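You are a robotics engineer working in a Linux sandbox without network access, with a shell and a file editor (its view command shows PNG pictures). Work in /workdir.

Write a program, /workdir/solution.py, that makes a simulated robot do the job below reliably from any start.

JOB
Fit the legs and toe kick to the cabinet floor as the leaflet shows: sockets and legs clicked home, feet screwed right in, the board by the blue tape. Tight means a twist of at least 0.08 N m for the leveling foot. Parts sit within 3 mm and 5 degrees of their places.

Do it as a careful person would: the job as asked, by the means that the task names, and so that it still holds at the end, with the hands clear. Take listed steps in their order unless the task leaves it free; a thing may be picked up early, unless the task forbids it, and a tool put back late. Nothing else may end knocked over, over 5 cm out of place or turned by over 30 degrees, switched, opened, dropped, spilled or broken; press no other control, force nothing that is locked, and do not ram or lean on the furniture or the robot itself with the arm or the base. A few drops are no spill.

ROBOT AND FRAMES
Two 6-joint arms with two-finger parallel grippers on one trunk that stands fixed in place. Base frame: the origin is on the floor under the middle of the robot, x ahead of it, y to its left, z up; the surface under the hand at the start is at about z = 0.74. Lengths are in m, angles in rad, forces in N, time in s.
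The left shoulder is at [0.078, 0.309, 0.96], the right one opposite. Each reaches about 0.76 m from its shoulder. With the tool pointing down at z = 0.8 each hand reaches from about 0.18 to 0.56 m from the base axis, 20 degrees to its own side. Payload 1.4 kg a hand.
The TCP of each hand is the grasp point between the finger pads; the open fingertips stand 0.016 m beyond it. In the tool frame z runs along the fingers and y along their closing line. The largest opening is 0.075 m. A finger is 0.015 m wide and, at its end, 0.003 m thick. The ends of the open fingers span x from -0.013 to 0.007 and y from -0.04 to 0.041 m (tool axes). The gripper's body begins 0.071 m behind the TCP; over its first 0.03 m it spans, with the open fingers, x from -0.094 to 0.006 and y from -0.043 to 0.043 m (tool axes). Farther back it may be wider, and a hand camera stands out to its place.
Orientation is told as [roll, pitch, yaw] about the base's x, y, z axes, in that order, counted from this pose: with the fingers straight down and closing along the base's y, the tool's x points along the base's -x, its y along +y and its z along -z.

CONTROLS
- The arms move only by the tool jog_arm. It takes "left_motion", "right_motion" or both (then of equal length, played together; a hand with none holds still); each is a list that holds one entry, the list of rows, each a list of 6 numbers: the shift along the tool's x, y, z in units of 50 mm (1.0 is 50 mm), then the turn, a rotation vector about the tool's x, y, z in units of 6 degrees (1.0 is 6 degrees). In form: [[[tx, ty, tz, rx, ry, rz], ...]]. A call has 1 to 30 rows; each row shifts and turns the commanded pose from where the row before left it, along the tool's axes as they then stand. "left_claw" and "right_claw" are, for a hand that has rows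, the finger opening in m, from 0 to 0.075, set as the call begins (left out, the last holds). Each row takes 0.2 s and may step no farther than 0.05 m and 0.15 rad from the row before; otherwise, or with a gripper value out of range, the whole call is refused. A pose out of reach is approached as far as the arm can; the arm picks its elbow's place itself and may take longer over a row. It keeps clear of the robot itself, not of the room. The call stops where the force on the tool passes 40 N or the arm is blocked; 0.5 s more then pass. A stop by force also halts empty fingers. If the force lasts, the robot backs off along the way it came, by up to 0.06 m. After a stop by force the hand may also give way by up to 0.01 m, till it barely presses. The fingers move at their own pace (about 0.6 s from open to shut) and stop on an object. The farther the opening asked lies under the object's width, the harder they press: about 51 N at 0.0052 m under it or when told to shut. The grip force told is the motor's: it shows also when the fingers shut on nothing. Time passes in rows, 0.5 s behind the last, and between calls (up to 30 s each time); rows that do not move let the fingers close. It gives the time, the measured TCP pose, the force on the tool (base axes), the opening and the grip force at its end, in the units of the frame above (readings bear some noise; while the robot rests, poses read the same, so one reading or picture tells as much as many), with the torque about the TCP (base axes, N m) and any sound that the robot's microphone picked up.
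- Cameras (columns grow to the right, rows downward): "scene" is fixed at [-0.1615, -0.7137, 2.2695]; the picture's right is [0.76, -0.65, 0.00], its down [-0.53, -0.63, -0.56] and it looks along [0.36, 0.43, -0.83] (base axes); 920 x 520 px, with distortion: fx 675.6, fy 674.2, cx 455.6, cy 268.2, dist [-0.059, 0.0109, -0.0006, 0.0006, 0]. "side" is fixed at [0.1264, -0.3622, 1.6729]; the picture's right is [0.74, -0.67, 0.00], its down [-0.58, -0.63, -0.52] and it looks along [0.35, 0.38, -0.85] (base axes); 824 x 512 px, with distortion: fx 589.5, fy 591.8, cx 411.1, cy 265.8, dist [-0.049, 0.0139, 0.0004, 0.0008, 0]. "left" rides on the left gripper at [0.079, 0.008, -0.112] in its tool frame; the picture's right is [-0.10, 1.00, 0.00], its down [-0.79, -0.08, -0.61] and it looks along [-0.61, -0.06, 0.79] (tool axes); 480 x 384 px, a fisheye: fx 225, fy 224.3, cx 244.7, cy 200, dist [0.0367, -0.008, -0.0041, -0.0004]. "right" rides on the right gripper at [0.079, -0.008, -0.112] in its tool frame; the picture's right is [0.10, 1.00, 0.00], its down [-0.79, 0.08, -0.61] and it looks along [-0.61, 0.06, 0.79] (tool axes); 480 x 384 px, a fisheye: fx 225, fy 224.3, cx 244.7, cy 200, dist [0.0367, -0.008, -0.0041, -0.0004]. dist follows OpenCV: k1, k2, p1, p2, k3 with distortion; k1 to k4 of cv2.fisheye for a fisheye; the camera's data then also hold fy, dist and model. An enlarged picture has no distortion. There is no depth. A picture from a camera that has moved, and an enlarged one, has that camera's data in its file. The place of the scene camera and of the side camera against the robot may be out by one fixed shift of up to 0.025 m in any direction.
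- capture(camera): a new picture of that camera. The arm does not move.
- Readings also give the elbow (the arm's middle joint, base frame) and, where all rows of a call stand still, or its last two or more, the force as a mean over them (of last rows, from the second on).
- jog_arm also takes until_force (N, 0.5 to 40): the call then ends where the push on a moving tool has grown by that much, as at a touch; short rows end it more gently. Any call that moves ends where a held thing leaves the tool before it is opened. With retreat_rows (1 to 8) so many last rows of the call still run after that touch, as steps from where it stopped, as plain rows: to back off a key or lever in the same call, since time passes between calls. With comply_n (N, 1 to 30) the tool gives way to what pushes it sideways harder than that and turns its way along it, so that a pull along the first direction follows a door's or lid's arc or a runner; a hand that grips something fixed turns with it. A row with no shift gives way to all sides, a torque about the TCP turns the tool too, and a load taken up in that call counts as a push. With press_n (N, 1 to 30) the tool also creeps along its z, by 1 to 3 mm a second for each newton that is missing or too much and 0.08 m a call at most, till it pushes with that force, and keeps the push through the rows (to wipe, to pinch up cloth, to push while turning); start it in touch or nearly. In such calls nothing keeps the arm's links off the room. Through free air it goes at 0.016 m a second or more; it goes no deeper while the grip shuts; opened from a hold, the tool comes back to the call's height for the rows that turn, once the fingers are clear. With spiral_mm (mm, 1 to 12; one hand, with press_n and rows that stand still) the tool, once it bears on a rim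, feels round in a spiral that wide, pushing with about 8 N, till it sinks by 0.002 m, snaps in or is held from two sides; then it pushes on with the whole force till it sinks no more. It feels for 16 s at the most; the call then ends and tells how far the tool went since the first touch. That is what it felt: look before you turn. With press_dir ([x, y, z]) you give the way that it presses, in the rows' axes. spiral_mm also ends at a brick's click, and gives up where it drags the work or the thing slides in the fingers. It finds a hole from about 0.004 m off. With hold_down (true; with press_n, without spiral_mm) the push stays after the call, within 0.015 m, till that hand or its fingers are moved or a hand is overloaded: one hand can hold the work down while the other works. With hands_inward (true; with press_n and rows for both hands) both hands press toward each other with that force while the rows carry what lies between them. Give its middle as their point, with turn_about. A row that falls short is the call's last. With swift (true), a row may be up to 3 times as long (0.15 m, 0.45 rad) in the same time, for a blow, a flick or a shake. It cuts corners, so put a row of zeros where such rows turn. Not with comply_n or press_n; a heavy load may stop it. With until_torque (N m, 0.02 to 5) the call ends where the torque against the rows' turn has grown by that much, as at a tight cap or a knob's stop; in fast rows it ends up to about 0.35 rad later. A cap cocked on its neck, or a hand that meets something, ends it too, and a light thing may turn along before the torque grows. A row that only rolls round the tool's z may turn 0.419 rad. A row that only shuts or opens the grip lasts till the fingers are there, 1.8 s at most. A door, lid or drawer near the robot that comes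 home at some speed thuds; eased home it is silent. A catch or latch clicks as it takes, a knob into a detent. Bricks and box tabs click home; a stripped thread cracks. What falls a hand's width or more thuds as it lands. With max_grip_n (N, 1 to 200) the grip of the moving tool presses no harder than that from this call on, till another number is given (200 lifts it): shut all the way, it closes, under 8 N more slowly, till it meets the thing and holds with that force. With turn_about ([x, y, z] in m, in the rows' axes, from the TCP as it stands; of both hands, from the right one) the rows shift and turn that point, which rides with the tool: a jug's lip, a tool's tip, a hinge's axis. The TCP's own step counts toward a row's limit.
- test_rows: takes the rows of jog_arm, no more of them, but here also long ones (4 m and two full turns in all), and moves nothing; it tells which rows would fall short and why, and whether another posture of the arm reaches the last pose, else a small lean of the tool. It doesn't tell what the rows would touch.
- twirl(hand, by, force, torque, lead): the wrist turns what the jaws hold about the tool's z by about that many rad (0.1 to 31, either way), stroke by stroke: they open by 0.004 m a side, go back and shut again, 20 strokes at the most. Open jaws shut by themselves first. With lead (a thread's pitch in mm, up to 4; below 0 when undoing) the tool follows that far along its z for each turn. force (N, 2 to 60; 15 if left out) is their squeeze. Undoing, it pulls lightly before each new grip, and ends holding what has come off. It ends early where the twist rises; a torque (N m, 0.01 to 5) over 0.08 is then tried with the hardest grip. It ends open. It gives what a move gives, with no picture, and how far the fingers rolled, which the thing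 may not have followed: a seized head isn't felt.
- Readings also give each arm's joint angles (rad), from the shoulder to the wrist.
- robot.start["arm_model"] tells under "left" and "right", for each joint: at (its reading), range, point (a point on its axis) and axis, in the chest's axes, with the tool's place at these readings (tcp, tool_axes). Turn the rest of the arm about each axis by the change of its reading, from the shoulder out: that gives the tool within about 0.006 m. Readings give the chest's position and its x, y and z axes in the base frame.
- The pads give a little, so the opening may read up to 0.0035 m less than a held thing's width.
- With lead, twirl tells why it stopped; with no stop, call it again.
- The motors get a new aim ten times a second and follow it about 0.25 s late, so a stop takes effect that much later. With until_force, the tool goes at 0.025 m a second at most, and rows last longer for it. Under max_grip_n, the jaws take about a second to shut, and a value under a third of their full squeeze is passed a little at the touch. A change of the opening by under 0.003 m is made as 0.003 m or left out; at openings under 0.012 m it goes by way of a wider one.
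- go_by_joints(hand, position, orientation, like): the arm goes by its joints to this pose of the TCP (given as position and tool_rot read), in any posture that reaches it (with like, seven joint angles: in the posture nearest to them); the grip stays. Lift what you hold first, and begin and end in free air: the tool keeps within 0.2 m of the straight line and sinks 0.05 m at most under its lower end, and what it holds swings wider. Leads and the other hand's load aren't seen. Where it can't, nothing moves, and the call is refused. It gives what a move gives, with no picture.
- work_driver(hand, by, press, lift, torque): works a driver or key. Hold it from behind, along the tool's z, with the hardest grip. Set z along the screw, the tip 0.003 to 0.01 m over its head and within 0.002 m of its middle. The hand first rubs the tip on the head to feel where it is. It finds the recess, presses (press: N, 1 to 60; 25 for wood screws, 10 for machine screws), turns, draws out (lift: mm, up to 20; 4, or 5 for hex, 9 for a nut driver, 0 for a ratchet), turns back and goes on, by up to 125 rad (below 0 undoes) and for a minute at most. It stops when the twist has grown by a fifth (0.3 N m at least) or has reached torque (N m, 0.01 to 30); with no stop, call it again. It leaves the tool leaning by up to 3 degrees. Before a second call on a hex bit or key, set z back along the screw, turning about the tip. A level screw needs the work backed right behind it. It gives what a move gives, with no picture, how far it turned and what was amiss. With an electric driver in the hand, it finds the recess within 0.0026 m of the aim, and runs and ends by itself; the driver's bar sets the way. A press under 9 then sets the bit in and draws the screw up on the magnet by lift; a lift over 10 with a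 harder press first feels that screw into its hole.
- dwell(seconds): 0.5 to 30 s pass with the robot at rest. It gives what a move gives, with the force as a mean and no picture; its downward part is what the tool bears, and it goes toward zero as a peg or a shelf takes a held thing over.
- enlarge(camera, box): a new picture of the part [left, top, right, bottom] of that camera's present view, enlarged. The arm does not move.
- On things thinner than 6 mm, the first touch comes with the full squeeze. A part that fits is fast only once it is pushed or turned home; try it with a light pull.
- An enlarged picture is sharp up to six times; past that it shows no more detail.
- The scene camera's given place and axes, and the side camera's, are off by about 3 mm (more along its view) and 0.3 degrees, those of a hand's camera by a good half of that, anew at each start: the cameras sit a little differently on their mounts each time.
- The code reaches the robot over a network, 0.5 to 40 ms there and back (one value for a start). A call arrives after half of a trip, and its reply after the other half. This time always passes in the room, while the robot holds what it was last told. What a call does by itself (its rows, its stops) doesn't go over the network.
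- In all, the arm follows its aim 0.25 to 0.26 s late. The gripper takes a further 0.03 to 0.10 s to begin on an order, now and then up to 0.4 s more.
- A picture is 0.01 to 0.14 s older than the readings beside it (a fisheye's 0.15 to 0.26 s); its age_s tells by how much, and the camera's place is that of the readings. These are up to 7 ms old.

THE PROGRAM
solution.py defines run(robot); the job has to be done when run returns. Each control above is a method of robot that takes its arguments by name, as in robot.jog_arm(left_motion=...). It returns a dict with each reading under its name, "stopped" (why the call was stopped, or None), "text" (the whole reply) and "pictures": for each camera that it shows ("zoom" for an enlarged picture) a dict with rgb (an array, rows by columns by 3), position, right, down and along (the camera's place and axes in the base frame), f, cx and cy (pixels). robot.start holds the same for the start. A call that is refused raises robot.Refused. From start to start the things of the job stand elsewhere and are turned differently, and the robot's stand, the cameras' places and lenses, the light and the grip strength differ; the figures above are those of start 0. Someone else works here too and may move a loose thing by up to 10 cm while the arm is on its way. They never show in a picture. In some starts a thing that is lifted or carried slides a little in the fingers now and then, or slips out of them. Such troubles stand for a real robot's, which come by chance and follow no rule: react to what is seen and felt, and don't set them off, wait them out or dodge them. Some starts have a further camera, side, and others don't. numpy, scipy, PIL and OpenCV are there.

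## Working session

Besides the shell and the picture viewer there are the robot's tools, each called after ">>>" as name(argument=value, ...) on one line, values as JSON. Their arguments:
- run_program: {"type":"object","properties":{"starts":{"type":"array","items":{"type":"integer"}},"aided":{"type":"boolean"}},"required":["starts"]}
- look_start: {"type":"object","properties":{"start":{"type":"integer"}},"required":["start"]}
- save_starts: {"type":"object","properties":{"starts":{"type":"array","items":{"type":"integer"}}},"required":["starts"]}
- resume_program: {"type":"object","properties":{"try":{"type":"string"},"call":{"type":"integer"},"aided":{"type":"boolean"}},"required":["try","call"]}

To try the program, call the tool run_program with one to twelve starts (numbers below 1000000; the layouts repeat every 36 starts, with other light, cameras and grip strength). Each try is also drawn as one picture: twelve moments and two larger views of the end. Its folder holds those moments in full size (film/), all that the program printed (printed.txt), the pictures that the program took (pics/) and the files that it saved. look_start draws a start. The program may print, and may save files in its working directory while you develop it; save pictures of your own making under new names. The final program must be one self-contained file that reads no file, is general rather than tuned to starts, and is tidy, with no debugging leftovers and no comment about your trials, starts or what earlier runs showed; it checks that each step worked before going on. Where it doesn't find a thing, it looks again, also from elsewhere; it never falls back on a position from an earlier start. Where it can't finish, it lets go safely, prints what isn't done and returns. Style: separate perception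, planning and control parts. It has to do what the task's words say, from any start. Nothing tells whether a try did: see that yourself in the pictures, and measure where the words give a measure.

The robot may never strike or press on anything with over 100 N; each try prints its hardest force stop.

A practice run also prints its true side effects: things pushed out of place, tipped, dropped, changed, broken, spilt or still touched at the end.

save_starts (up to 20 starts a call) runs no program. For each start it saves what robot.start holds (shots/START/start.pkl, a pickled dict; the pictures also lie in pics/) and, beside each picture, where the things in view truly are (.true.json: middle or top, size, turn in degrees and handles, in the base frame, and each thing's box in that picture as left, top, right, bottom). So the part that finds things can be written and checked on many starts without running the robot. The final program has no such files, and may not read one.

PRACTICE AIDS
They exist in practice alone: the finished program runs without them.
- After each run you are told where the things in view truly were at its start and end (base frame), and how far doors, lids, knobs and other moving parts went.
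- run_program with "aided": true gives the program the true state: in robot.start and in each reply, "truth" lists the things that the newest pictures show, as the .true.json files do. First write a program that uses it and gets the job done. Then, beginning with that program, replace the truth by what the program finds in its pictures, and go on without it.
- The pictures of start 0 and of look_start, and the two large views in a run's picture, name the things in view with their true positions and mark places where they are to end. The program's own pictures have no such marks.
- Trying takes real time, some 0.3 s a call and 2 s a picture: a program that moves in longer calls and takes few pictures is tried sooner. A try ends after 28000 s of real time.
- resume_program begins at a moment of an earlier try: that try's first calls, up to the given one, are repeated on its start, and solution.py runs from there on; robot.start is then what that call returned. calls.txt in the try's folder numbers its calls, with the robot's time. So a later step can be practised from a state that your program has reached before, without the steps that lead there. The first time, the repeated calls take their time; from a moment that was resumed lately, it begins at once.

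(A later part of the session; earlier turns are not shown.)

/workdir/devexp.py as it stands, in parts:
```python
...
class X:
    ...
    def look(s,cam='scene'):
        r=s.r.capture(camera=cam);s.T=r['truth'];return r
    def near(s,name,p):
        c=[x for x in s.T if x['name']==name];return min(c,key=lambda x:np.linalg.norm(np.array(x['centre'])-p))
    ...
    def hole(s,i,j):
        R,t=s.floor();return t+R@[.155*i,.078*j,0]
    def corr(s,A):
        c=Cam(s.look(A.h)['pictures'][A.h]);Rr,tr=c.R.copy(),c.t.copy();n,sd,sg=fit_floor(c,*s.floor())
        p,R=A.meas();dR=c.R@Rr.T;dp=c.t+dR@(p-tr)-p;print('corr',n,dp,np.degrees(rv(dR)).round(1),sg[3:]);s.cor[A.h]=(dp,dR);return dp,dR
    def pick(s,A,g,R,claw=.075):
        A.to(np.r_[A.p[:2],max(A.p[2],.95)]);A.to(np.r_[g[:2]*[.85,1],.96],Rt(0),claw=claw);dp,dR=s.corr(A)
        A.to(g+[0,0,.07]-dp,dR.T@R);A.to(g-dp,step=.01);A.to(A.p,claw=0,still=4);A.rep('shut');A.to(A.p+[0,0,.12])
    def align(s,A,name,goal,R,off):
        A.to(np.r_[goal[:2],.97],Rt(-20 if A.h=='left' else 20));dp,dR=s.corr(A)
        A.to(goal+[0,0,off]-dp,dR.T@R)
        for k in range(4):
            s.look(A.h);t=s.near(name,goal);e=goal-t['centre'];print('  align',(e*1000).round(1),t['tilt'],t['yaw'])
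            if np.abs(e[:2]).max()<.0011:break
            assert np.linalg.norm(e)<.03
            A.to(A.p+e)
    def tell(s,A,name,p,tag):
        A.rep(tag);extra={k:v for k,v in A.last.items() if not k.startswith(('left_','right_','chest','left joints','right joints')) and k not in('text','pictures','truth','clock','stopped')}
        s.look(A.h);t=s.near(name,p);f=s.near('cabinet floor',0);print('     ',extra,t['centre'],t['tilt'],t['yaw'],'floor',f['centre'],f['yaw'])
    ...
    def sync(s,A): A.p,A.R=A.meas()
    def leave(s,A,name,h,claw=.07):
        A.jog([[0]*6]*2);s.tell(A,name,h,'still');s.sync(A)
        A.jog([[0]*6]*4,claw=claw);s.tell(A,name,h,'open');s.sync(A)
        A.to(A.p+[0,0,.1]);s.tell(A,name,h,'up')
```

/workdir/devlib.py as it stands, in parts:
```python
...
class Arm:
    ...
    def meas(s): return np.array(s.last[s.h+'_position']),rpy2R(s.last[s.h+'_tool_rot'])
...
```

```bash
cd /workdir; ls; ls runs; cat devlib.py; cat devkin.py; cat devexp.py; cat solution.py
```

```text
__pycache__
devcam.py
devexp.py
devkin.py
devlib.py
lib_truth.py
pics
runs
shots
show_truth.py
solution.py
start0
t1.py
t2.py
t3.py
t4.py
t5.py
t6.py
t7.py
v
003_start9
004_start4
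005_start0
006_start3
007_start4
008_start4
009_start25
010_start25
import numpy as np, cv2, json, pickle, time
from scipy.spatial.transform import Rotation as Rot
np.set_printoptions(precision=4,suppress=True,linewidth=200)
R0=np.diag([-1.,1,-1])
def rpy2R(r): return Rot.from_euler('xyz',r).as_matrix()@R0
def R2rpy(R): return Rot.from_matrix(R@R0).as_euler('xyz')
def rv(R): return Rot.from_matrix(R).as_rotvec()
def ex(v): return Rot.from_rotvec(v).as_matrix()
def Rt(yaw,pitch=0,roll=0): return rpy2R(np.radians([roll,-pitch,yaw]))
def rows_to(p0,R_0,p1,R1,step=0.03,astep=0.12,n=None):
    w=rv(R_0.T@R1); d=np.asarray(p1)-p0
    n=n or int(max(1,np.ceil(np.linalg.norm(d)/step),np.ceil(np.linalg.norm(w)/astep)))
    rows=[];R=R_0
    for i in range(n):
        rows.append([float(x) for x in np.r_[R.T@d/n/0.05,w/n/np.radians(6)]]); R=R@ex(w/n)
    return rows
class Arm:
    def __init__(s,robot,h):
        s.r=robot;s.h=h;s.last=robot.start;s.p,s.R=s.meas()
    def meas(s): return np.array(s.last[s.h+'_position']),rpy2R(s.last[s.h+'_tool_rot'])
    def jog(s,rows,claw=None,**k):
        a={s.h+'_motion':[rows]}
        if claw is not None:a[s.h+'_claw']=claw
        t=time.time();s.last=s.r.jog_arm(**a,**k);s.dt=time.time()-t;return s.last
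    def to(s,p,R=None,claw=None,step=0.03,still=0,**k):
        R=s.R if R is None else R
        rows=rows_to(s.p,s.R,p,R,step)+[[0]*6]*still
        while rows:
            r=s.jog(rows[:30],claw,**k);rows=rows[30:]
            if r['stopped']: s.p,s.R=s.meas();return r
        s.p,s.R=np.array(p,float),R
        return r
    def rep(s,tag=''):
        p,R=s.meas();l=s.last
        print(tag,'t',l['clock'],'p',p,'err',((p-s.p)*1000).round(1),np.degrees(rv(R@s.R.T)).round(1),'F',l[s.h+'_force'],'T',l[s.h+'_wrist_torque'],'w',l[s.h+'_width'],l[s.h+'_gripper_force'],(l['stopped'] or '')[:200])
def fk_model(m,q):
    R=np.eye(3);t=np.zeros(3)
    for i in range(7):
        if i==2: continue
        a=np.array(m['axis'][i]);a=a/np.linalg.norm(a);p=np.array(m['point'][i]);Q=ex(a*(q[i]-m['at'][i]))
        t=t+R@(p-Q@p);R=R@Q
    return R@np.array(m['tcp'])+t+[0,0,.96],R@np.array(m['tool_axes']).T
def cam_pix(p,X):
    d=np.asarray(X)-p['position']; c=np.array([d@p['right'],d@p['down'],d@p['along']])
    if p.get('model')=='fisheye':
        r=np.hypot(c[0],c[1]);th=np.arctan2(r,c[2]);return np.array([p['cx'],p['cy']])+p['f']*th*(1+.0367*th*th)*c[:2]/r
    x,y=c[0]/c[2],c[1]/c[2]; r2=x*x+y*y; k=p['dist']; s=1+k[0]*r2+k[1]*r2*r2
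    return np.array([p['cx']+p['f']*x*s,p['cy']+p['fy']*y*s])
def zoom(robot,cam,p,X,half):
    u=cam_pix(p,X);H,W=p['rgb'].shape[:2]
    hx=half if cam in('left','right') else half*W/H
    return robot.enlarge(camera=cam,box=[int(max(0,u[0]-hx)),int(max(0,u[1]-half)),int(min(W,u[0]+hx)),int(min(H,u[1]+half))])['pictures']['zoom']
from devcam import *
def rx(a): c,s=np.cos(a),np.sin(a);o=np.ones_like(a);z=0*o;return np.stack([o,z,z,z,c,-s,z,s,c],-1).reshape(np.shape(a)+(3,3))
def ry(a): c,s=np.cos(a),np.sin(a);o=np.ones_like(a);z=0*o;return np.stack([c,z,s,z,o,z,-s,z,c],-1).reshape(np.shape(a)+(3,3))
def rz(a): c,s=np.cos(a),np.sin(a);o=np.ones_like(a);z=0*o;return np.stack([c,-s,z,s,c,z,z,z,o],-1).reshape(np.shape(a)+(3,3))
L1,L2,BEND,L3,OFF=0.264,0.25224,0.24017,0.0741,np.array([0.0439,0,0.1663])
def fk(q,sg):
    q=np.asarray(q,float);yaw=sg*q[...,0];a1=q[...,1];a2=a1+q[...,2]-BEND;a3=a1+q[...,2]+q[...,3]
    r=.02+L1*np.sin(a1)+L2*np.sin(a2)+L3*np.sin(a3);z=.96+L1*np.cos(a1)+L2*np.cos(a2)+L3*np.cos(a3)
    R=rz(yaw)@ry(a3-np.pi)@rx(-sg*(q[...,4]-np.pi/2))@rz(-sg*q[...,5])@R0
    return np.stack([.06+r*np.cos(yaw),-.3*sg+r*np.sin(yaw),z],-1)+R@OFF,R
def ik(p,R,sg):
    c=p-R@OFF-[.06,-.3*sg,.96];yaw=np.arctan2(c[...,1],c[...,0]);M=rz(-yaw)@R@R0
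    b=np.arcsin(np.clip(-M[...,1,2],-1,1));a=np.arctan2(M[...,0,2],M[...,2,2])+np.pi;g=np.arctan2(M[...,1,0],M[...,1,1])
    r=np.hypot(c[...,0],c[...,1])-.02-L3*np.sin(a);z=c[...,2]-L3*np.cos(a)
    e=np.arccos(np.clip((r*r+z*z-L1*L1-L2*L2)/(2*L1*L2),-1,1));a1=np.arctan2(r,z)-np.arctan2(L2*np.sin(e),L1+L2*np.cos(e))
    return np.stack([sg*yaw,a1,e+BEND,a-a1-e-BEND,np.pi/2-sg*b,-sg*g],-1)
from devkin import *
class X:
    def __init__(s,robot):
        s.r=robot;s.T=robot.start['truth'];s.A={h:Arm(robot,h) for h in('left','right')};s.cor={}
    def look(s,cam='scene'):
        r=s.r.capture(camera=cam);s.T=r['truth'];return r
    def near(s,name,p):
        c=[x for x in s.T if x['name']==name];return min(c,key=lambda x:np.linalg.norm(np.array(x['centre'])-p))
    def floor(s):
        fl=s.near('cabinet floor',0);return Rz(fl['yaw']),np.array(fl['centre'])+[0,0,.009]
    def hole(s,i,j):
        R,t=s.floor();return t+R@[.155*i,.078*j,0]
    def corr(s,A):
        c=Cam(s.look(A.h)['pictures'][A.h]);Rr,tr=c.R.copy(),c.t.copy();n,sd,sg=fit_floor(c,*s.floor())
        p,R=A.meas();dR=c.R@Rr.T;dp=c.t+dR@(p-tr)-p;print('corr',n,dp,np.degrees(rv(dR)).round(1),sg[3:]);s.cor[A.h]=(dp,dR);return dp,dR
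    def pick(s,A,g,R,claw=.075):
        A.to(np.r_[A.p[:2],max(A.p[2],.95)]);A.to(np.r_[g[:2]*[.85,1],.96],Rt(0),claw=claw);dp,dR=s.corr(A)
        A.to(g+[0,0,.07]-dp,dR.T@R);A.to(g-dp,step=.01);A.to(A.p,claw=0,still=4);A.rep('shut');A.to(A.p+[0,0,.12])
    def align(s,A,name,goal,R,off):
        A.to(np.r_[goal[:2],.97],Rt(-20 if A.h=='left' else 20));dp,dR=s.corr(A)
        A.to(goal+[0,0,off]-dp,dR.T@R)
        for k in range(4):
            s.look(A.h);t=s.near(name,goal);e=goal-t['centre'];print('  align',(e*1000).round(1),t['tilt'],t['yaw'])
            if np.abs(e[:2]).max()<.0011:break
            assert np.linalg.norm(e)<.03
            A.to(A.p+e)
    def tell(s,A,name,p,tag):
        A.rep(tag);extra={k:v for k,v in A.last.items() if not k.startswith(('left_','right_','chest','left joints','right joints')) and k not in('text','pictures','truth','clock','stopped')}
        s.look(A.h);t=s.near(name,p);f=s.near('cabinet floor',0);print('     ',extra,t['centre'],t['tilt'],t['yaw'],'floor',f['centre'],f['yaw'])
    def down(s,A): return [float(v) for v in A.R.T@s.cor[A.h][1].T@[0,0,-1]]
    def sync(s,A): A.p,A.R=A.meas()
    def leave(s,A,name,h,claw=.07):
        A.jog([[0]*6]*2);s.tell(A,name,h,'still');s.sync(A)
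        A.jog([[0]*6]*4,claw=claw);s.tell(A,name,h,'open');s.sync(A)
        A.to(A.p+[0,0,.1]);s.tell(A,name,h,'up')
import sys; sys.path.insert(0,'/workdir')
from devexp import *
def run(robot):
    x=X(robot);L,R=x.A['left'],x.A['right']
    R.to([.25,-.35,1.0])
    t=x.near('leg socket',[.3,.45,.76]);h=x.hole(1,-1)
    x.pick(L,np.r_[t['centre'][:2],.776],Rt(0))
    x.align(L,'leg socket',h+[0,0,.0215+.004],Rt(-30,0),.014)
    L.to(L.p+[.002,0.002,-.002])
    L.jog([[0]*6]*3,press_n=25,spiral_mm=5,press_dir=x.down(L));x.tell(L,'leg socket',h,'spiral')
    L.jog([[0]*6]*10,press_n=30,press_dir=x.down(L));x.tell(L,'leg socket',h,'press')
    x.leave(L,'leg socket',h);L.to([.3,.45,.97],Rt(0))
    x.look();t=x.near('toe kick clip',[.29,-.17,.76]);c=np.array(t['centre'])-Rz(t['yaw'])@[0,.0115,0]
    x.pick(R,np.r_[c[:2],.759],Rt(t['yaw']+90))
    x.align(R,'toe kick clip',h+[0,.0115,.03+.015+.004],Rt(90),.006)
    for k in range(10):
        R.to(R.p-[0,0,.0035],step=.004);x.tell(R,'toe kick clip',h,'clip%d'%k)
        if R.last['right_force'][2]>15:break
    x.leave(R,'toe kick clip',h,.075);R.to([.25,-.3,.97],Rt(0))
    x.look();t=x.near('cabinet leg',[.308,.593,.78])
    x.pick(L,np.r_[t['centre'][:2],.81],Rt(40),claw=.05)
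    x.align(L,'cabinet leg',h+[0,0,.03+.04+.004],Rt(-30,0),.03)
    for k in range(14):
        L.to(L.p-[0,0,.003],step=.004);x.tell(L,'cabinet leg',h,'leg%d'%k)
        if L.last['left_force'][2]>28 or 'heard' in L.last:break
    x.leave(L,'cabinet leg',h);L.to([.3,.45,.97],Rt(0))
    x.look();t=x.near('leveling foot',[.392,-.048,.76])
    x.pick(R,np.r_[t['centre'][:2],.78],Rt(30))
    x.align(R,'leveling foot',h+[0,0,.085+.019+.004],Rt(50,0),.02)
    for k in range(10):
        R.to(R.p-[0,0,.003],step=.004);x.tell(R,'leveling foot',h,'foot%d'%k)
        if R.last['right_force'][2]>8 or 'heard' in R.last:break
    for k in range(4):
        R.last=robot.twirl(hand='right',by=6.28,lead=3,torque=0.15);x.tell(R,'leveling foot',h,'twirl')
```

```bash
cd /workdir; cat devcam.py; cat lib_truth.py; cat show_truth.py; python show_truth.py 25
```

```text
from devlib import *
from scipy.ndimage import map_coordinates, gaussian_filter1d
class Cam:
    def __init__(s,p):
        s.rgb=p['rgb'];s.R=np.c_[p['right'],p['down'],p['along']];u,_,v=np.linalg.svd(s.R);s.R=u@v;s.t=np.array(p['position'],float)
        s.f=np.array([p['f'],p.get('fy',p['f'])]);s.c=np.array([p['cx'],p['cy']]);s.k=p.get('dist');s.model=p.get('model')
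    def pix(s,c):
        if s.model=='fisheye':
            r=np.hypot(c[...,0],c[...,1])+1e-12; th=np.arctan2(r,c[...,2]); k=s.k;t2=th*th
            return s.c+s.f*c[...,:2]*(th*(1+t2*(k[0]+t2*(k[1]+t2*(k[2]+t2*k[3]))))/r)[...,None]
        x=c[...,0]/c[...,2];y=c[...,1]/c[...,2]
        if s.model=='radial':
            r2=x*x+y*y;k=s.k;q=1+k[0]*r2+k[1]*r2*r2
            x,y=x*q+2*k[2]*x*y+k[3]*(r2+2*x*x),y*q+k[2]*(r2+2*y*y)+2*k[3]*x*y
        return s.c+s.f*np.stack([x,y],-1)
    def proj(s,X): return s.pix((X-s.t)@s.R)
def floor_pts(n=60):
    P=[];N=[]
    for a,b,nn in [((-.205,-.135),(.205,-.135),(0,-1)),((.205,-.135),(.205,.135),(1,0)),((.205,.135),(-.205,.135),(0,1)),((-.205,.135),(-.205,-.135),(-1,0))]:
        t=np.linspace(.02,.98,n)[:,None];P.append(np.array(a)*(1-t)+np.array(b)*t);N.append(np.tile(nn,(n,1)))
    P=np.vstack(P);N=np.vstack(N).astype(float)
    return np.c_[P,np.zeros(len(P))],np.c_[N,np.zeros(len(P))]
def fit_floor(cam,Rf,tf,ranges=(30,20,10,6,4,3,3)):
    P,N=floor_pts();X=P@Rf.T+tf;Nw=N@Rf.T
    img=cam.rgb[:,:,2].astype(np.float32);H,W=img.shape
    for rg in ranges:
        u=cam.proj(X);tg=cam.proj(X+np.cross(Nw,[0,0,1.])*1e-3)-u;n=np.c_[tg[:,1],-tg[:,0]];n/=np.linalg.norm(n,axis=1)[:,None]
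        n*=np.sign(((cam.proj(X+Nw*1e-3)-u)*n).sum(1))[:,None]
        s=np.arange(-rg-4,rg+4.1,.5);pts=u[:,None]+s[None,:,None]*n[:,None]
        pr=map_coordinates(img,[pts[...,1],pts[...,0]],order=1,mode='nearest')
        g=-gaussian_filter1d(pr,2,axis=1,order=1)*2
        ins=np.roll(pr,6,1);out=np.roll(pr,-6,1)
        sc=g*(out>35)*(ins>110);sc[:,:8]=0;sc[:,-8:]=0
        i=sc.argmax(1);ar=np.arange(len(i));i=np.clip(i,1,len(s)-2);a,b,c=g[ar,i-1],g[ar,i],g[ar,i+1]
        d=s[i]+.5*np.clip(.5*(a-c)/np.minimum(a-2*b+c,-1e-6),-1,1)
        ok=(sc[ar,i]>6)&(u[:,0]>3)&(u[:,0]<W-4)&(u[:,1]>3)&(u[:,1]<H-4)&(((X-cam.t)@cam.R)[:,2]>0.02)
        if cam.model=='fisheye': ok&=np.linalg.norm(u-cam.c,axis=1)<235
        e=u+d[:,None]*n
        for it in range(5):
            def res(v): return ((cam.pix((X-cam.t-v[3:])@(ex(v[:3])@cam.R))-e)*n).sum(1)[ok]
            r0=res(np.zeros(6));J=np.stack([(res(np.eye(6)[k]*1e-5)-r0)/1e-5 for k in range(6)],1)
            w=1/(1+(r0/max(rg/6/(1+it*.5),.3))**2)**2
            v=-np.linalg.solve(J.T@(J*w[:,None])+np.diag([1e2]*3+[1e4]*3),J.T@(w*r0))
            cam.R=ex(v[:3])@cam.R;cam.t=cam.t+v[3:]
    inl=np.abs(r0)<.7
    cov=np.linalg.inv(J[inl].T@J[inl]+np.eye(6))*.3**2
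    return inl.sum(),r0[inl].std(),np.sqrt(np.diag(cov))
def Rz(a): return ex([0,0,np.radians(a)])
import json,pickle
def truth(s):
    th={}
    for c in ['scene','side','left','right']:
        try: t=json.load(open(f'shots/{s}/pics/000_{c}.true.json'))['things']
        except Exception: continue
        for x in t: th[(x['name'],tuple(x['centre']))]=x
    return [th[k] for k in sorted(th)]
def start(s): return pickle.load(open(f'shots/{s}/start.pkl','rb'))
import json,sys,pickle,glob
for s in sys.argv[1:]:
    th={}
    for c in ['scene','side','left','right']:
        try: t=json.load(open(f'shots/{s}/pics/000_{c}.true.json'))['things']
        except: print('no',c); continue
        for x in t: th[(x['name'],tuple(x['centre']))]=x
    d=pickle.load(open(f'shots/{s}/start.pkl','rb'))
    print('==',s,d['left_position'],d['right_position'],d['chest position'],list(d['pictures']))
    for k in sorted(th):
        x=th[k]; print('  ',x['name'],x['centre'],x['size'],x['yaw'],x['tilt'],x['foot_top_z'], {a:b for a,b in x.items() if a not in('name','centre','size','yaw','tilt','foot_top_z','box')})
== 25 [0.2471, 0.4758, 0.9928] [0.309, -0.1277, 1.012] [-0.0001, -0.0, 0.9599] ['scene', 'right', 'left', 'side']
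   cabinet floor [0.343, 0.208, 0.749] [0.41, 0.27, 0.018] -89.0 0 [0.74, 0.758] {}
   cabinet leg [0.223, 0.569, 0.756] [0.032, 0.032, 0.08] 154.0 90 [0.74, 0.772] {}
   cabinet leg [0.308, 0.593, 0.78] [0.032, 0.032, 0.08] -60.0 0 [0.74, 0.82] {}
   cabinet leg [0.369, 0.613, 0.756] [0.032, 0.032, 0.08] -84.0 90 [0.74, 0.772] {}
   cabinet leg [0.549, 0.563, 0.756] [0.032, 0.032, 0.08] -28.0 90 [0.74, 0.772] {}
   leg socket [0.223, 0.488, 0.763] [0.054, 0.054, 0.043] -90.0 0 [0.741, 0.784] {}
   leg socket [0.308, 0.488, 0.763] [0.054, 0.054, 0.043] -90.0 0 [0.741, 0.784] {}
   leg socket [0.393, 0.488, 0.763] [0.054, 0.054, 0.043] -90.0 0 [0.741, 0.784] {}
   leg socket [0.478, 0.488, 0.763] [0.054, 0.054, 0.043] -90.0 0 [0.741, 0.784] {}
   leveling foot [0.206, -0.201, 0.759] [0.051, 0.051, 0.038] 23.0 0 [0.74, 0.778] {}
   leveling foot [0.392, -0.048, 0.759] [0.051, 0.051, 0.038] -90.0 0 [0.74, 0.778] {}
   leveling foot [0.477, -0.048, 0.759] [0.051, 0.051, 0.038] -90.0 0 [0.74, 0.778] {}
   leveling foot [0.539, -0.126, 0.759] [0.051, 0.051, 0.038] 10.0 0 [0.74, 0.778] {}
   toe kick board [0.518, 0.22, 0.784] [0.41, 0.012, 0.088] -90.0 0 [0.74, 0.828] {}
   toe kick clip [0.293, -0.177, 0.755] [0.051, 0.074, 0.03] -7.0 0 [0.74, 0.77] {}
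   toe kick clip [0.423, -0.229, 0.755] [0.051, 0.074, 0.03] 13.0 0 [0.74, 0.77] {}
```

View /workdir/start0/pics/000_scene.png

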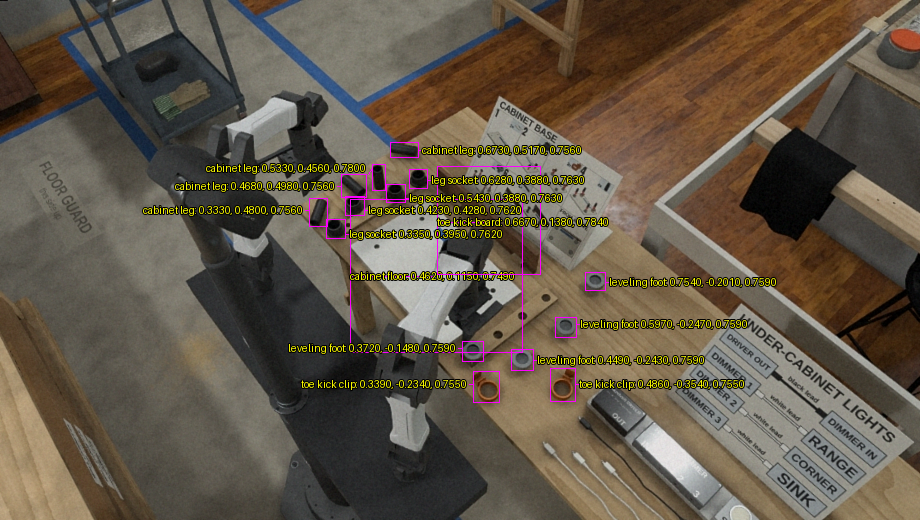

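```bash
cd /workdir; cat runs/010_start25/printed.txt | cut -c1-330; cat runs/010_start25/calls.txt | cut -c1-150 | tail -40
```

```text
corr 214 [ 0.0014 -0.0181  0.0006] [-2.6  4.3  2.3] [0.0005 0.0002 0.0006]
shut t 9.4 p [0.306  0.5061 0.7766] err [-0.6  0.   1.2] [-0.2  0.2  0.2] F [2.1, 1.3, 3.5] T [-0.01, 0.09, 0.01] w 0.0411 50.2 
corr 160 [ 0.0108  0.0159 -0.0035] [4.5 1.9 2.4] [0.0005 0.0006 0.0005]
  align [-1.3 -3.3 -3.5] 1 -118.0
  align [ 0.7 -2.3 -0.5] 1 -118.0
  align [-0.3 -0.3  0.5] 1 -118.0
spiral t 22.1 p [0.2581 0.0321 0.7809] err [ -0.3   0.  -14.1] [ 0.8  0.9 -0. ] F [0.9, -0.6, 5.3] T [-0.19, -0.04, 0.01] w 0.0411 50.1 stopped in row 3 (left hand): it sank and bears again, or is held from two sides; the commanded pose is now the measured one
      {'the left tool went since the first touch': [0.0002, -0.0002, -0.008], 'heard': 'snap', 'stopped in row 3 (left hand)': 'it sank and bears again, or is held from two sides; the commanded pose is now the measured one'} [0.267, 0.052, 0.767] 1 -118.0 floor [0.343, 0.208, 0.749] -89.0
press t 24.6 p [0.2555 0.0347 0.7763] err [ -2.9   2.6 -18.7] [ 1.5  1.7 -0.1] F [3.2, 0.1, 29.3] T [-0.21, -0.16, 0.0] w 0.0411 49.8 
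      {} [0.267, 0.052, 0.767] 1 -118.0 floor [0.343, 0.208, 0.749] -89.0
still t 25.6 p [0.2555 0.0347 0.7763] err [ -2.9   2.6 -18.7] [ 1.5  1.7 -0.1] F [2.5, 1.6, 29.1] T [-0.22, -0.11, -0.01] w 0.0411 50.0 
      {} [0.267, 0.052, 0.767] 1 -118.0 floor [0.343, 0.208, 0.749] -89.0
open t 27.1 p [0.2607 0.0444 0.7765] err [5.2 9.7 0.2] [ 2.4 -1.1 -0.4] F [8.0, 4.4, 31.0] T [-0.72, 0.41, 0.1] w 0.0688 0.1 
      {} [0.267, 0.052, 0.767] 1 -119.0 floor [0.343, 0.208, 0.749] -89.0
up t 28.5 p [0.2599 0.0388 0.8641] err [ -0.8  -5.6 -12.4] [-2.8  0.   0.1] F [1.0, -0.4, -0.7] T [0.02, -0.01, -0.02] w 0.0699 0.1 
      {} [0.267, 0.052, 0.767] 1 -119.0 floor [0.343, 0.208, 0.749] -89.0
corr 159 [ 0.0044 -0.0082 -0.0011] [-2.8  1.4  0.9] [0.0008 0.0004 0.0011]
shut t 41.1 p [ 0.2837 -0.1779  0.762 ] err [-3.5  2.3  1.9] [-0.6  0.2 -0.3] F [0.0, -0.6, 2.8] T [0.12, -0.02, -0.04] w 0.05 50.0 
corr 167 [ 0.0085 -0.0091 -0.0039] [-3.6 -0.4  0.8] [0.0006 0.0005 0.0007]
  align [-2.3  3.2  3. ] 0 1.0
  align [-0.3 -0.8  1. ] 0 2.0
clip0 t 49.2 p [0.2574 0.0652 0.8121] err [  0.4 -10.3  -4.3] [-0.  -0.2  3. ] F [-0.5, 0.1, 0.6] T [-0.01, -0.02, 0.01] w 0.05 50.0 
      {} [0.268, 0.063, 0.804] 0 2.0 floor [0.343, 0.208, 0.749] -89.0
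clip1 t 50.0 p [0.2567 0.0647 0.8087] err [ -0.3 -10.8  -4.2] [-0.3 -0.1  3. ] F [1.0, -0.2, 1.9] T [-0.04, 0.02, -0.01] w 0.05 50.2 
      {} [0.267, 0.063, 0.8] 0 2.0 floor [0.343, 0.208, 0.749] -89.0
clip2 t 50.7 p [0.2563 0.0647 0.805 ] err [ -0.7 -10.8  -4.4] [-0.1 -0.1  3. ] F [-0.2, 0.6, 0.6] T [-0.02, 0.01, -0.02] w 0.05 50.5 
      {} [0.267, 0.063, 0.797] 0 2.0 floor [0.343, 0.208, 0.749] -89.0
clip3 t 51.4 p [0.2564 0.0651 0.8024] err [ -0.6 -10.4  -3.5] [-0.1 -0.1  3. ] F [0.3, 0.5, 1.0] T [-0.04, 0.02, 0.02] w 0.05 50.3 
      {} [0.267, 0.063, 0.794] 0 2.0 floor [0.343, 0.208, 0.749] -89.0
clip4 t 52.2 p [0.2563 0.065  0.7981] err [ -0.7 -10.5  -4.3] [-0.1 -0.1  3. ] F [0.3, -0.4, 0.4] T [-0.02, 0.01, 0.01] w 0.05 49.8 
      {} [0.267, 0.063, 0.79] 0 2.0 floor [0.343, 0.208, 0.749] -89.0
clip5 t 52.9 p [0.256  0.065  0.7945] err [ -1.  -10.5  -4.4] [-0.1 -0.1  3. ] F [0.4, 0.5, -0.4] T [0.01, 0.01, 0.02] w 0.05 50.0 
      {} [0.267, 0.063, 0.786] 0 2.0 floor [0.343, 0.208, 0.749] -89.0
clip6 t 53.7 p [0.2554 0.0644 0.7912] err [ -1.6 -11.1  -4.2] [-0.1 -0.1  3.1] F [0.5, -0.8, 1.2] T [-0.05, 0.03, 0.02] w 0.05 49.8 
      {} [0.266, 0.062, 0.783] 0 2.0 floor [0.343, 0.208, 0.749] -89.0
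clip7 t 54.4 p [0.2557 0.0642 0.7873] err [ -1.3 -11.3  -4.6] [-0.3  0.1  3. ] F [-0.7, -2.9, 0.5] T [0.02, -0.06, 0.02] w 0.05 50.2 
      {} [0.266, 0.062, 0.779] 0 2.0 floor [0.343, 0.208, 0.749] -89.0
clip8 t 55.2 p [0.2555 0.0646 0.786 ] err [ -1.5 -10.9  -2.4] [-0.3 -0.1  3. ] F [-0.3, -1.4, 5.2] T [0.0, 0.0, 0.03] w 0.05 50.0 
      {} [0.266, 0.063, 0.778] 0 2.0 floor [0.343, 0.208, 0.749] -89.0
clip9 t 55.9 p [0.2557 0.0644 0.7852] err [ -1.3 -11.1   0.3] [-0.3 -0.1  3. ] F [-0.4, 2.2, 10.8] T [-0.05, 0.04, -0.01] w 0.05 50.1 
      {} [0.266, 0.063, 0.778] 0 2.0 floor [0.343, 0.208, 0.749] -89.0
still t 56.9 p [0.2557 0.0644 0.7853] err [ -1.3 -11.1   0.4] [-0.3 -0.1  3. ] F [-0.1, 2.5, 10.2] T [-0.05, 0.05, 0.01] w 0.05 50.3 
      {} [0.266, 0.063, 0.778] 0 2.0 floor [0.343, 0.208, 0.749] -89.0
open t 58.4 p [0.2548 0.0645 0.7819] err [-0.9  0.1 -3.4] [0.1 0.1 0.1] F [0.4, -1.0, 1.0] T [-0.05, -0.04, 0.02] w 0.0751 0.0 
      {} [0.266, 0.063, 0.778] 0 2.0 floor [0.343, 0.208, 0.749] -89.0
up t 59.7 p [0.2555 0.0644 0.878 ] err [ 0.7 -0.1 -3.9] [-0.2  0.   0. ] F [0.0, -1.0, -0.9] T [0.01, -0.05, 0.01] w 0.0751 0.0 
      {} [0.266, 0.063, 0.778] 0 2.0 floor [0.343, 0.208, 0.749] -89.0
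corr 186 [ 0.006  -0.0242 -0.0015] [-3.8  3.4  2.5] [0.0005 0.0002 0.0007]
shut t 71.0 p [0.294  0.6057 0.7694] err [ -8.  -11.5 -42.1] [-3.2 -0.1  0.3] F [0.5, -0.4, 1.7] T [0.04, 0.0, 0.0] w 0.0303 49.3 
corr 81 [ 0.0125 -0.0275 -0.0016] [4.6 2.5 2.4] [0.0867 0.0074 0.0755]
  align [ -0.3 -29.3 -29. ] 4 -131.0
Traceback (most recent call last):
  File "solution.py", line 22, in run
    x.align(L,'cabinet leg',h+[0,0,.03+.04+.004],Rt(-30,0),.03)
    ~~~~~~~^^^^^^^^^^^^^^^^^^^^^^^^^^^^^^^^^^^^^^^^^^^^^^^^^^^^
  File "/workdir/devexp.py", line 25, in align
    assert np.linalg.norm(e)<.03
           ^^^^^^^^^^^^^^^^^^^^^
AssertionError
42 48.5 s capture
43 49.2 s jog_arm
44 49.2 s capture
45 50.0 s jog_arm
46 50.0 s capture
47 50.7 s jog_arm
48 50.7 s capture
49 51.4 s jog_arm
50 51.5 s capture
51 52.2 s jog_arm
52 52.2 s capture
53 52.9 s jog_arm
54 52.9 s capture
55 53.7 s jog_arm
56 53.7 s capture
57 54.4 s jog_arm
58 54.4 s capture
59 55.2 s jog_arm
60 55.2 s capture
61 55.9 s jog_arm
62 55.9 s capture
63 56.9 s jog_arm
64 56.9 s capture
65 58.4 s jog_arm
66 58.4 s capture
67 59.7 s jog_arm
68 59.8 s capture
69 63.1 s jog_arm
70 63.1 s capture
71 63.8 s jog_arm
72 65.3 s jog_arm
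73 65.4 s capture
74 67.1 s jog_arm
75 69.2 s jog_arm
76 71.0 s jog_arm
77 72.3 s jog_arm
78 76.6 s jog_arm
79 76.6 s capture
80 78.0 s jog_arm
81 78.0 s capture
```

```bash
cd /workdir; python - <<'E'
import re
s=open('devexp.py').read()
s=s.replace("        A.to(np.r_[A.p[:2],max(A.p[2],.95)]);A.to(np.r_[g[:2]*[.85,1],.96],Rt(0),claw=claw);dp,dR=s.corr(A)","        s.sync(A);A.to(np.r_[A.p[:2],max(A.p[2],.95)]);s.go(A,np.r_[g[:2]*[.85,.9],.96],Rt(0),claw=claw);dp,dR=s.corr(A)")
s=s.replace("A.to(np.r_[goal[:2],.97],Rt(-20 if A.h=='left' else 20));dp,dR=s.corr(A)","s.go(A,np.r_[goal[:2]+[.03,.04],.99],Rt(-20 if A.h=='left' else 20));dp,dR=s.corr(A)")
s+='''    def go(s,A,p,R=None,**k):
        R=A.R if R is None else R
        A.to(p,R,**k);m,Rm=A.meas()
        if np.linalg.norm(m-p)>.004 or np.linalg.norm(rv(Rm@R.T))>.02:
            print('resync',m-p);s.sync(A);A.to(p,R)
    def unload(s,A):
        for k in range(8):
            if A.last[A.h+'_force'][2]<3:break
            A.to(A.p+[0,0,max(.001,A.last[A.h+'_force'][2]/3500)]);A.rep('  unload')
'''
s=s.replace("A.jog([[0]*6]*2);s.tell(A,name,h,'still');s.sync(A)\n        A.jog([[0]*6]*4,claw=claw);s.tell(A,name,h,'open');s.sync(A)","s.unload(A)\n        A.jog([[0]*6]*4,claw=claw);s.tell(A,name,h,'open')")
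open('devexp.py','w').write(s)
E
cat > solution.py <<'E'
import sys; sys.path.insert(0,'/workdir')
from devexp import *
def run(robot):
    x=X(robot);L,R=x.A['left'],x.A['right']
    x.look();h=x.hole(1,-1)
    x.go(R,[.25,-.3,.97],Rt(0))
    x.look();t=x.near('cabinet leg',[.308,.593,.78])
    x.pick(L,np.r_[t['centre'][:2],.81],Rt(40),claw=.05)
    x.align(L,'cabinet leg',h+[0,0,.03+.04+.004],Rt(-30,0),.015)
    for k in range(16):
        L.to(L.p-[0,0,.003],step=.004);x.tell(L,'cabinet leg',h,'leg%d'%k)
        if L.last['left_force'][2]>35 or 'heard' in L.last:break
    x.leave(L,'cabinet leg',h);x.go(L,[.3,.45,.97],Rt(0))
    x.look();t=x.near('leveling foot',[.392,-.048,.76])
    x.pick(R,np.r_[t['centre'][:2],.78],Rt(30))
    x.align(R,'leveling foot',h+[0,0,.085+.019+.004],Rt(50,0),.02)
    for k in range(10):
        R.to(R.p-[0,0,.003],step=.004);x.tell(R,'leveling foot',h,'foot%d'%k)
        if R.last['right_force'][2]>8 or 'heard' in R.last:break
    for k in range(6):
        R.last=robot.twirl(hand='right',by=6.28,lead=3,torque=0.15);x.tell(R,'leveling foot',h,'twirl');print(R.last['text'][:900])
E
```

```text
(no output)
```

>>> resume_program(try="010_start25", call=68, aided=true)

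```text
start 25: the program crashed; ended at 113 s after 68 calls; force stops 0; side effects: lg foot2 is still touched; picture: runs/011_start25/film.png
truly, at the start (base frame, m): cabinet floor middle [0.343, 0.208, 0.749], turned -89.0 degrees; toe kick clip middle [0.293, -0.177, 0.755], turned -7.0 degrees; toe kick clip middle [0.423, -0.229, 0.755], turned 13.0 degrees; toe kick board middle [0.518, 0.22, 0.784], turned -90.0 degrees; leg socket middle [0.223, 0.488, 0.763], turned -90.0 degrees; cabinet leg middle [0.223, 0.569, 0.756], turned 154.0 degrees; leveling foot middle [0.206, -0.201, 0.759], turned 23.0 degrees; leg socket middle [0.308, 0.488, 0.763], turned -90.0 degrees; cabinet leg middle [0.308, 0.593, 0.78], turned -60.0 degrees; leveling foot middle [0.539, -0.126, 0.759], turned 10.0 degrees; leg socket middle [0.393, 0.488, 0.763], turned -90.0 degrees; cabinet leg middle [0.369, 0.613, 0.756], turned -84.0 degrees; leveling foot middle [0.392, -0.048, 0.759], turned -90.0 degrees; leg socket middle [0.478, 0.488, 0.763], turned -90.0 degrees; cabinet leg middle [0.549, 0.563, 0.756], turned -28.0 degrees; leveling foot middle [0.477, -0.048, 0.759], turned -90.0 degrees
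truly, at the end (base frame, m): cabinet floor middle [0.343, 0.208, 0.749], turned -89.0 degrees; toe kick clip middle [0.266, 0.062, 0.778], turned 1.0 degrees; toe kick clip middle [0.423, -0.229, 0.755], turned 13.0 degrees; toe kick board middle [0.518, 0.22, 0.784], turned -90.0 degrees; leg socket middle [0.223, 0.488, 0.763], turned -90.0 degrees; cabinet leg middle [0.223, 0.569, 0.756], turned 154.0 degrees; leveling foot middle [0.206, -0.201, 0.759], turned 23.0 degrees; leg socket middle [0.267, 0.052, 0.767], turned -119.0 degrees; cabinet leg middle [0.267, 0.052, 0.803], turned -132.0 degrees; leveling foot middle [0.539, -0.126, 0.759], turned 10.0 degrees; leg socket middle [0.393, 0.488, 0.763], turned -90.0 degrees; cabinet leg middle [0.369, 0.613, 0.756], turned -84.0 degrees; leveling foot middle [0.308, -0.011, 0.819], turned -65.0 degrees; leg socket middle [0.478, 0.488, 0.763], turned -90.0 degrees; cabinet leg middle [0.549, 0.563, 0.756], turned -28.0 degrees; leveling foot middle [0.477, -0.048, 0.759], turned -90.0 degrees
 -1.2  2.5] [0.  0.2 0.2] F [0.1, -0.3, 0.9] T [0.01, -0.02, -0.01] w 0.0303 49.9 
      {} [0.266, 0.051, 0.805] 2 -132.0 floor [0.343, 0.208, 0.749] -89.0
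leg10 t 89.3 p [0.2548 0.034  0.8361] err [-2.4 -1.1  4.5] [-0.   0.1  0.1] F [2.6, -0.7, 10.2] T [0.03, 0.03, 0.01] w 0.0303 49.3 
      {} [0.266, 0.052, 0.804] 2 -132.0 floor [0.343, 0.208, 0.749] -89.0
leg11 t 90.1 p [0.255  0.0343 0.8353] err [-2.2 -0.8  6.7] [-0.1  0.2  0.2] F [1.7, -1.9, 14.0] T [0.05, -0.05, 0.0] w 0.0303 49.7 
      {} [0.266, 0.052, 0.804] 2 -132.0 floor [0.343, 0.208, 0.749] -89.0
leg12 t 90.8 p [0.2547 0.034  0.834 ] err [-2.5 -1.1  8.4] [-0.2  0.2  0.2] F [1.8, -1.0, 17.3] T [0.06, 0.17, 0.02] w 0.0303 48.7 
      {'heard': 'snap'} [0.267, 0.052, 0.803] 1 -132.0 floor [0.343, 0.208, 0.749] -89.0
  unload t 91.6 p [0.2549 0.0333 0.8351] err [-2.3 -1.8  4.5] [-0.1  0.3  0.1] F [-0.8, 3.1, 5.6] T [-0.09, 0.1, 0.01] w 0.0303 48.9 
  unload t 92.3 p [0.2551 0.0335 0.8356] err [-2.1 -1.6  3.4] [-0.3  0.3  0.1] F [0.5, 1.2, 3.7] T [-0.06, 0.11, 0.05] w 0.0303 49.0 
  unload t 93.0 p [0.2552 0.0335 0.8356] err [-2.  -1.6  2.4] [-0.3  0.3  0.1] F [0.1, 0.9, 2.4] T [-0.07, 0.12, 0.04] w 0.0303 48.8 
open t 94.8 p [0.2554 0.0336 0.8353] err [-1.8 -1.5  2.1] [-0.2  0.3  0.1] F [-1.4, 2.2, 0.4] T [0.01, 0.04, -0.02] w 0.0703 0.0 
      {} [0.267, 0.052, 0.803] 0 -132.0 floor [0.343, 0.208, 0.749] -89.0
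up t 96.1 p [0.2571 0.0351 0.9337] err [-0.1 -0.   0.5] [-0.   0.5  0.3] F [0.5, 0.5, -1.1] T [0.01, 0.0, 0.01] w 0.0703 0.1 
      {} [0.267, 0.052, 0.803] 0 -132.0 floor [0.343, 0.208, 0.749] -89.0
corr 164 [ 0.0048 -0.008  -0.0011] [-3.2  0.5  0.7] [0.0009 0.0002 0.0006]
shut t 108.3 p [ 0.3865 -0.0406  0.7839] err [-0.7 -0.6  2.8] [-0.1 -0.1 -0.3] F [0.5, 1.4, 1.2] T [-0.04, -0.05, 0.01] w 0.05 50.1 
resync [ 0.0434 -0.0537 -0.0414]
corr 175 [ 0.0082 -0.006  -0.0015] [-3.1 -0.3  0.5] [0.0005 0.0003 0.0004]
  align [-40.3  62.7  47. ] 1 -65.0
Traceback (most recent call last):
  File "solution.py", line 16, in run
    x.align(R,'leveling foot',h+[0,0,.085+.019+.004],Rt(50,0),.02)
    ~~~~~~~^^^^^^^^^^^^^^^^^^^^^^^^^^^^^^^^^^^^^^^^^^^^^^^^^^^^^^^
  File "/workdir/devexp.py", line 25, in align
    assert np.linalg.norm(e)<.03
           ^^^^^^^^^^^^^^^^^^^^^
AssertionError
```

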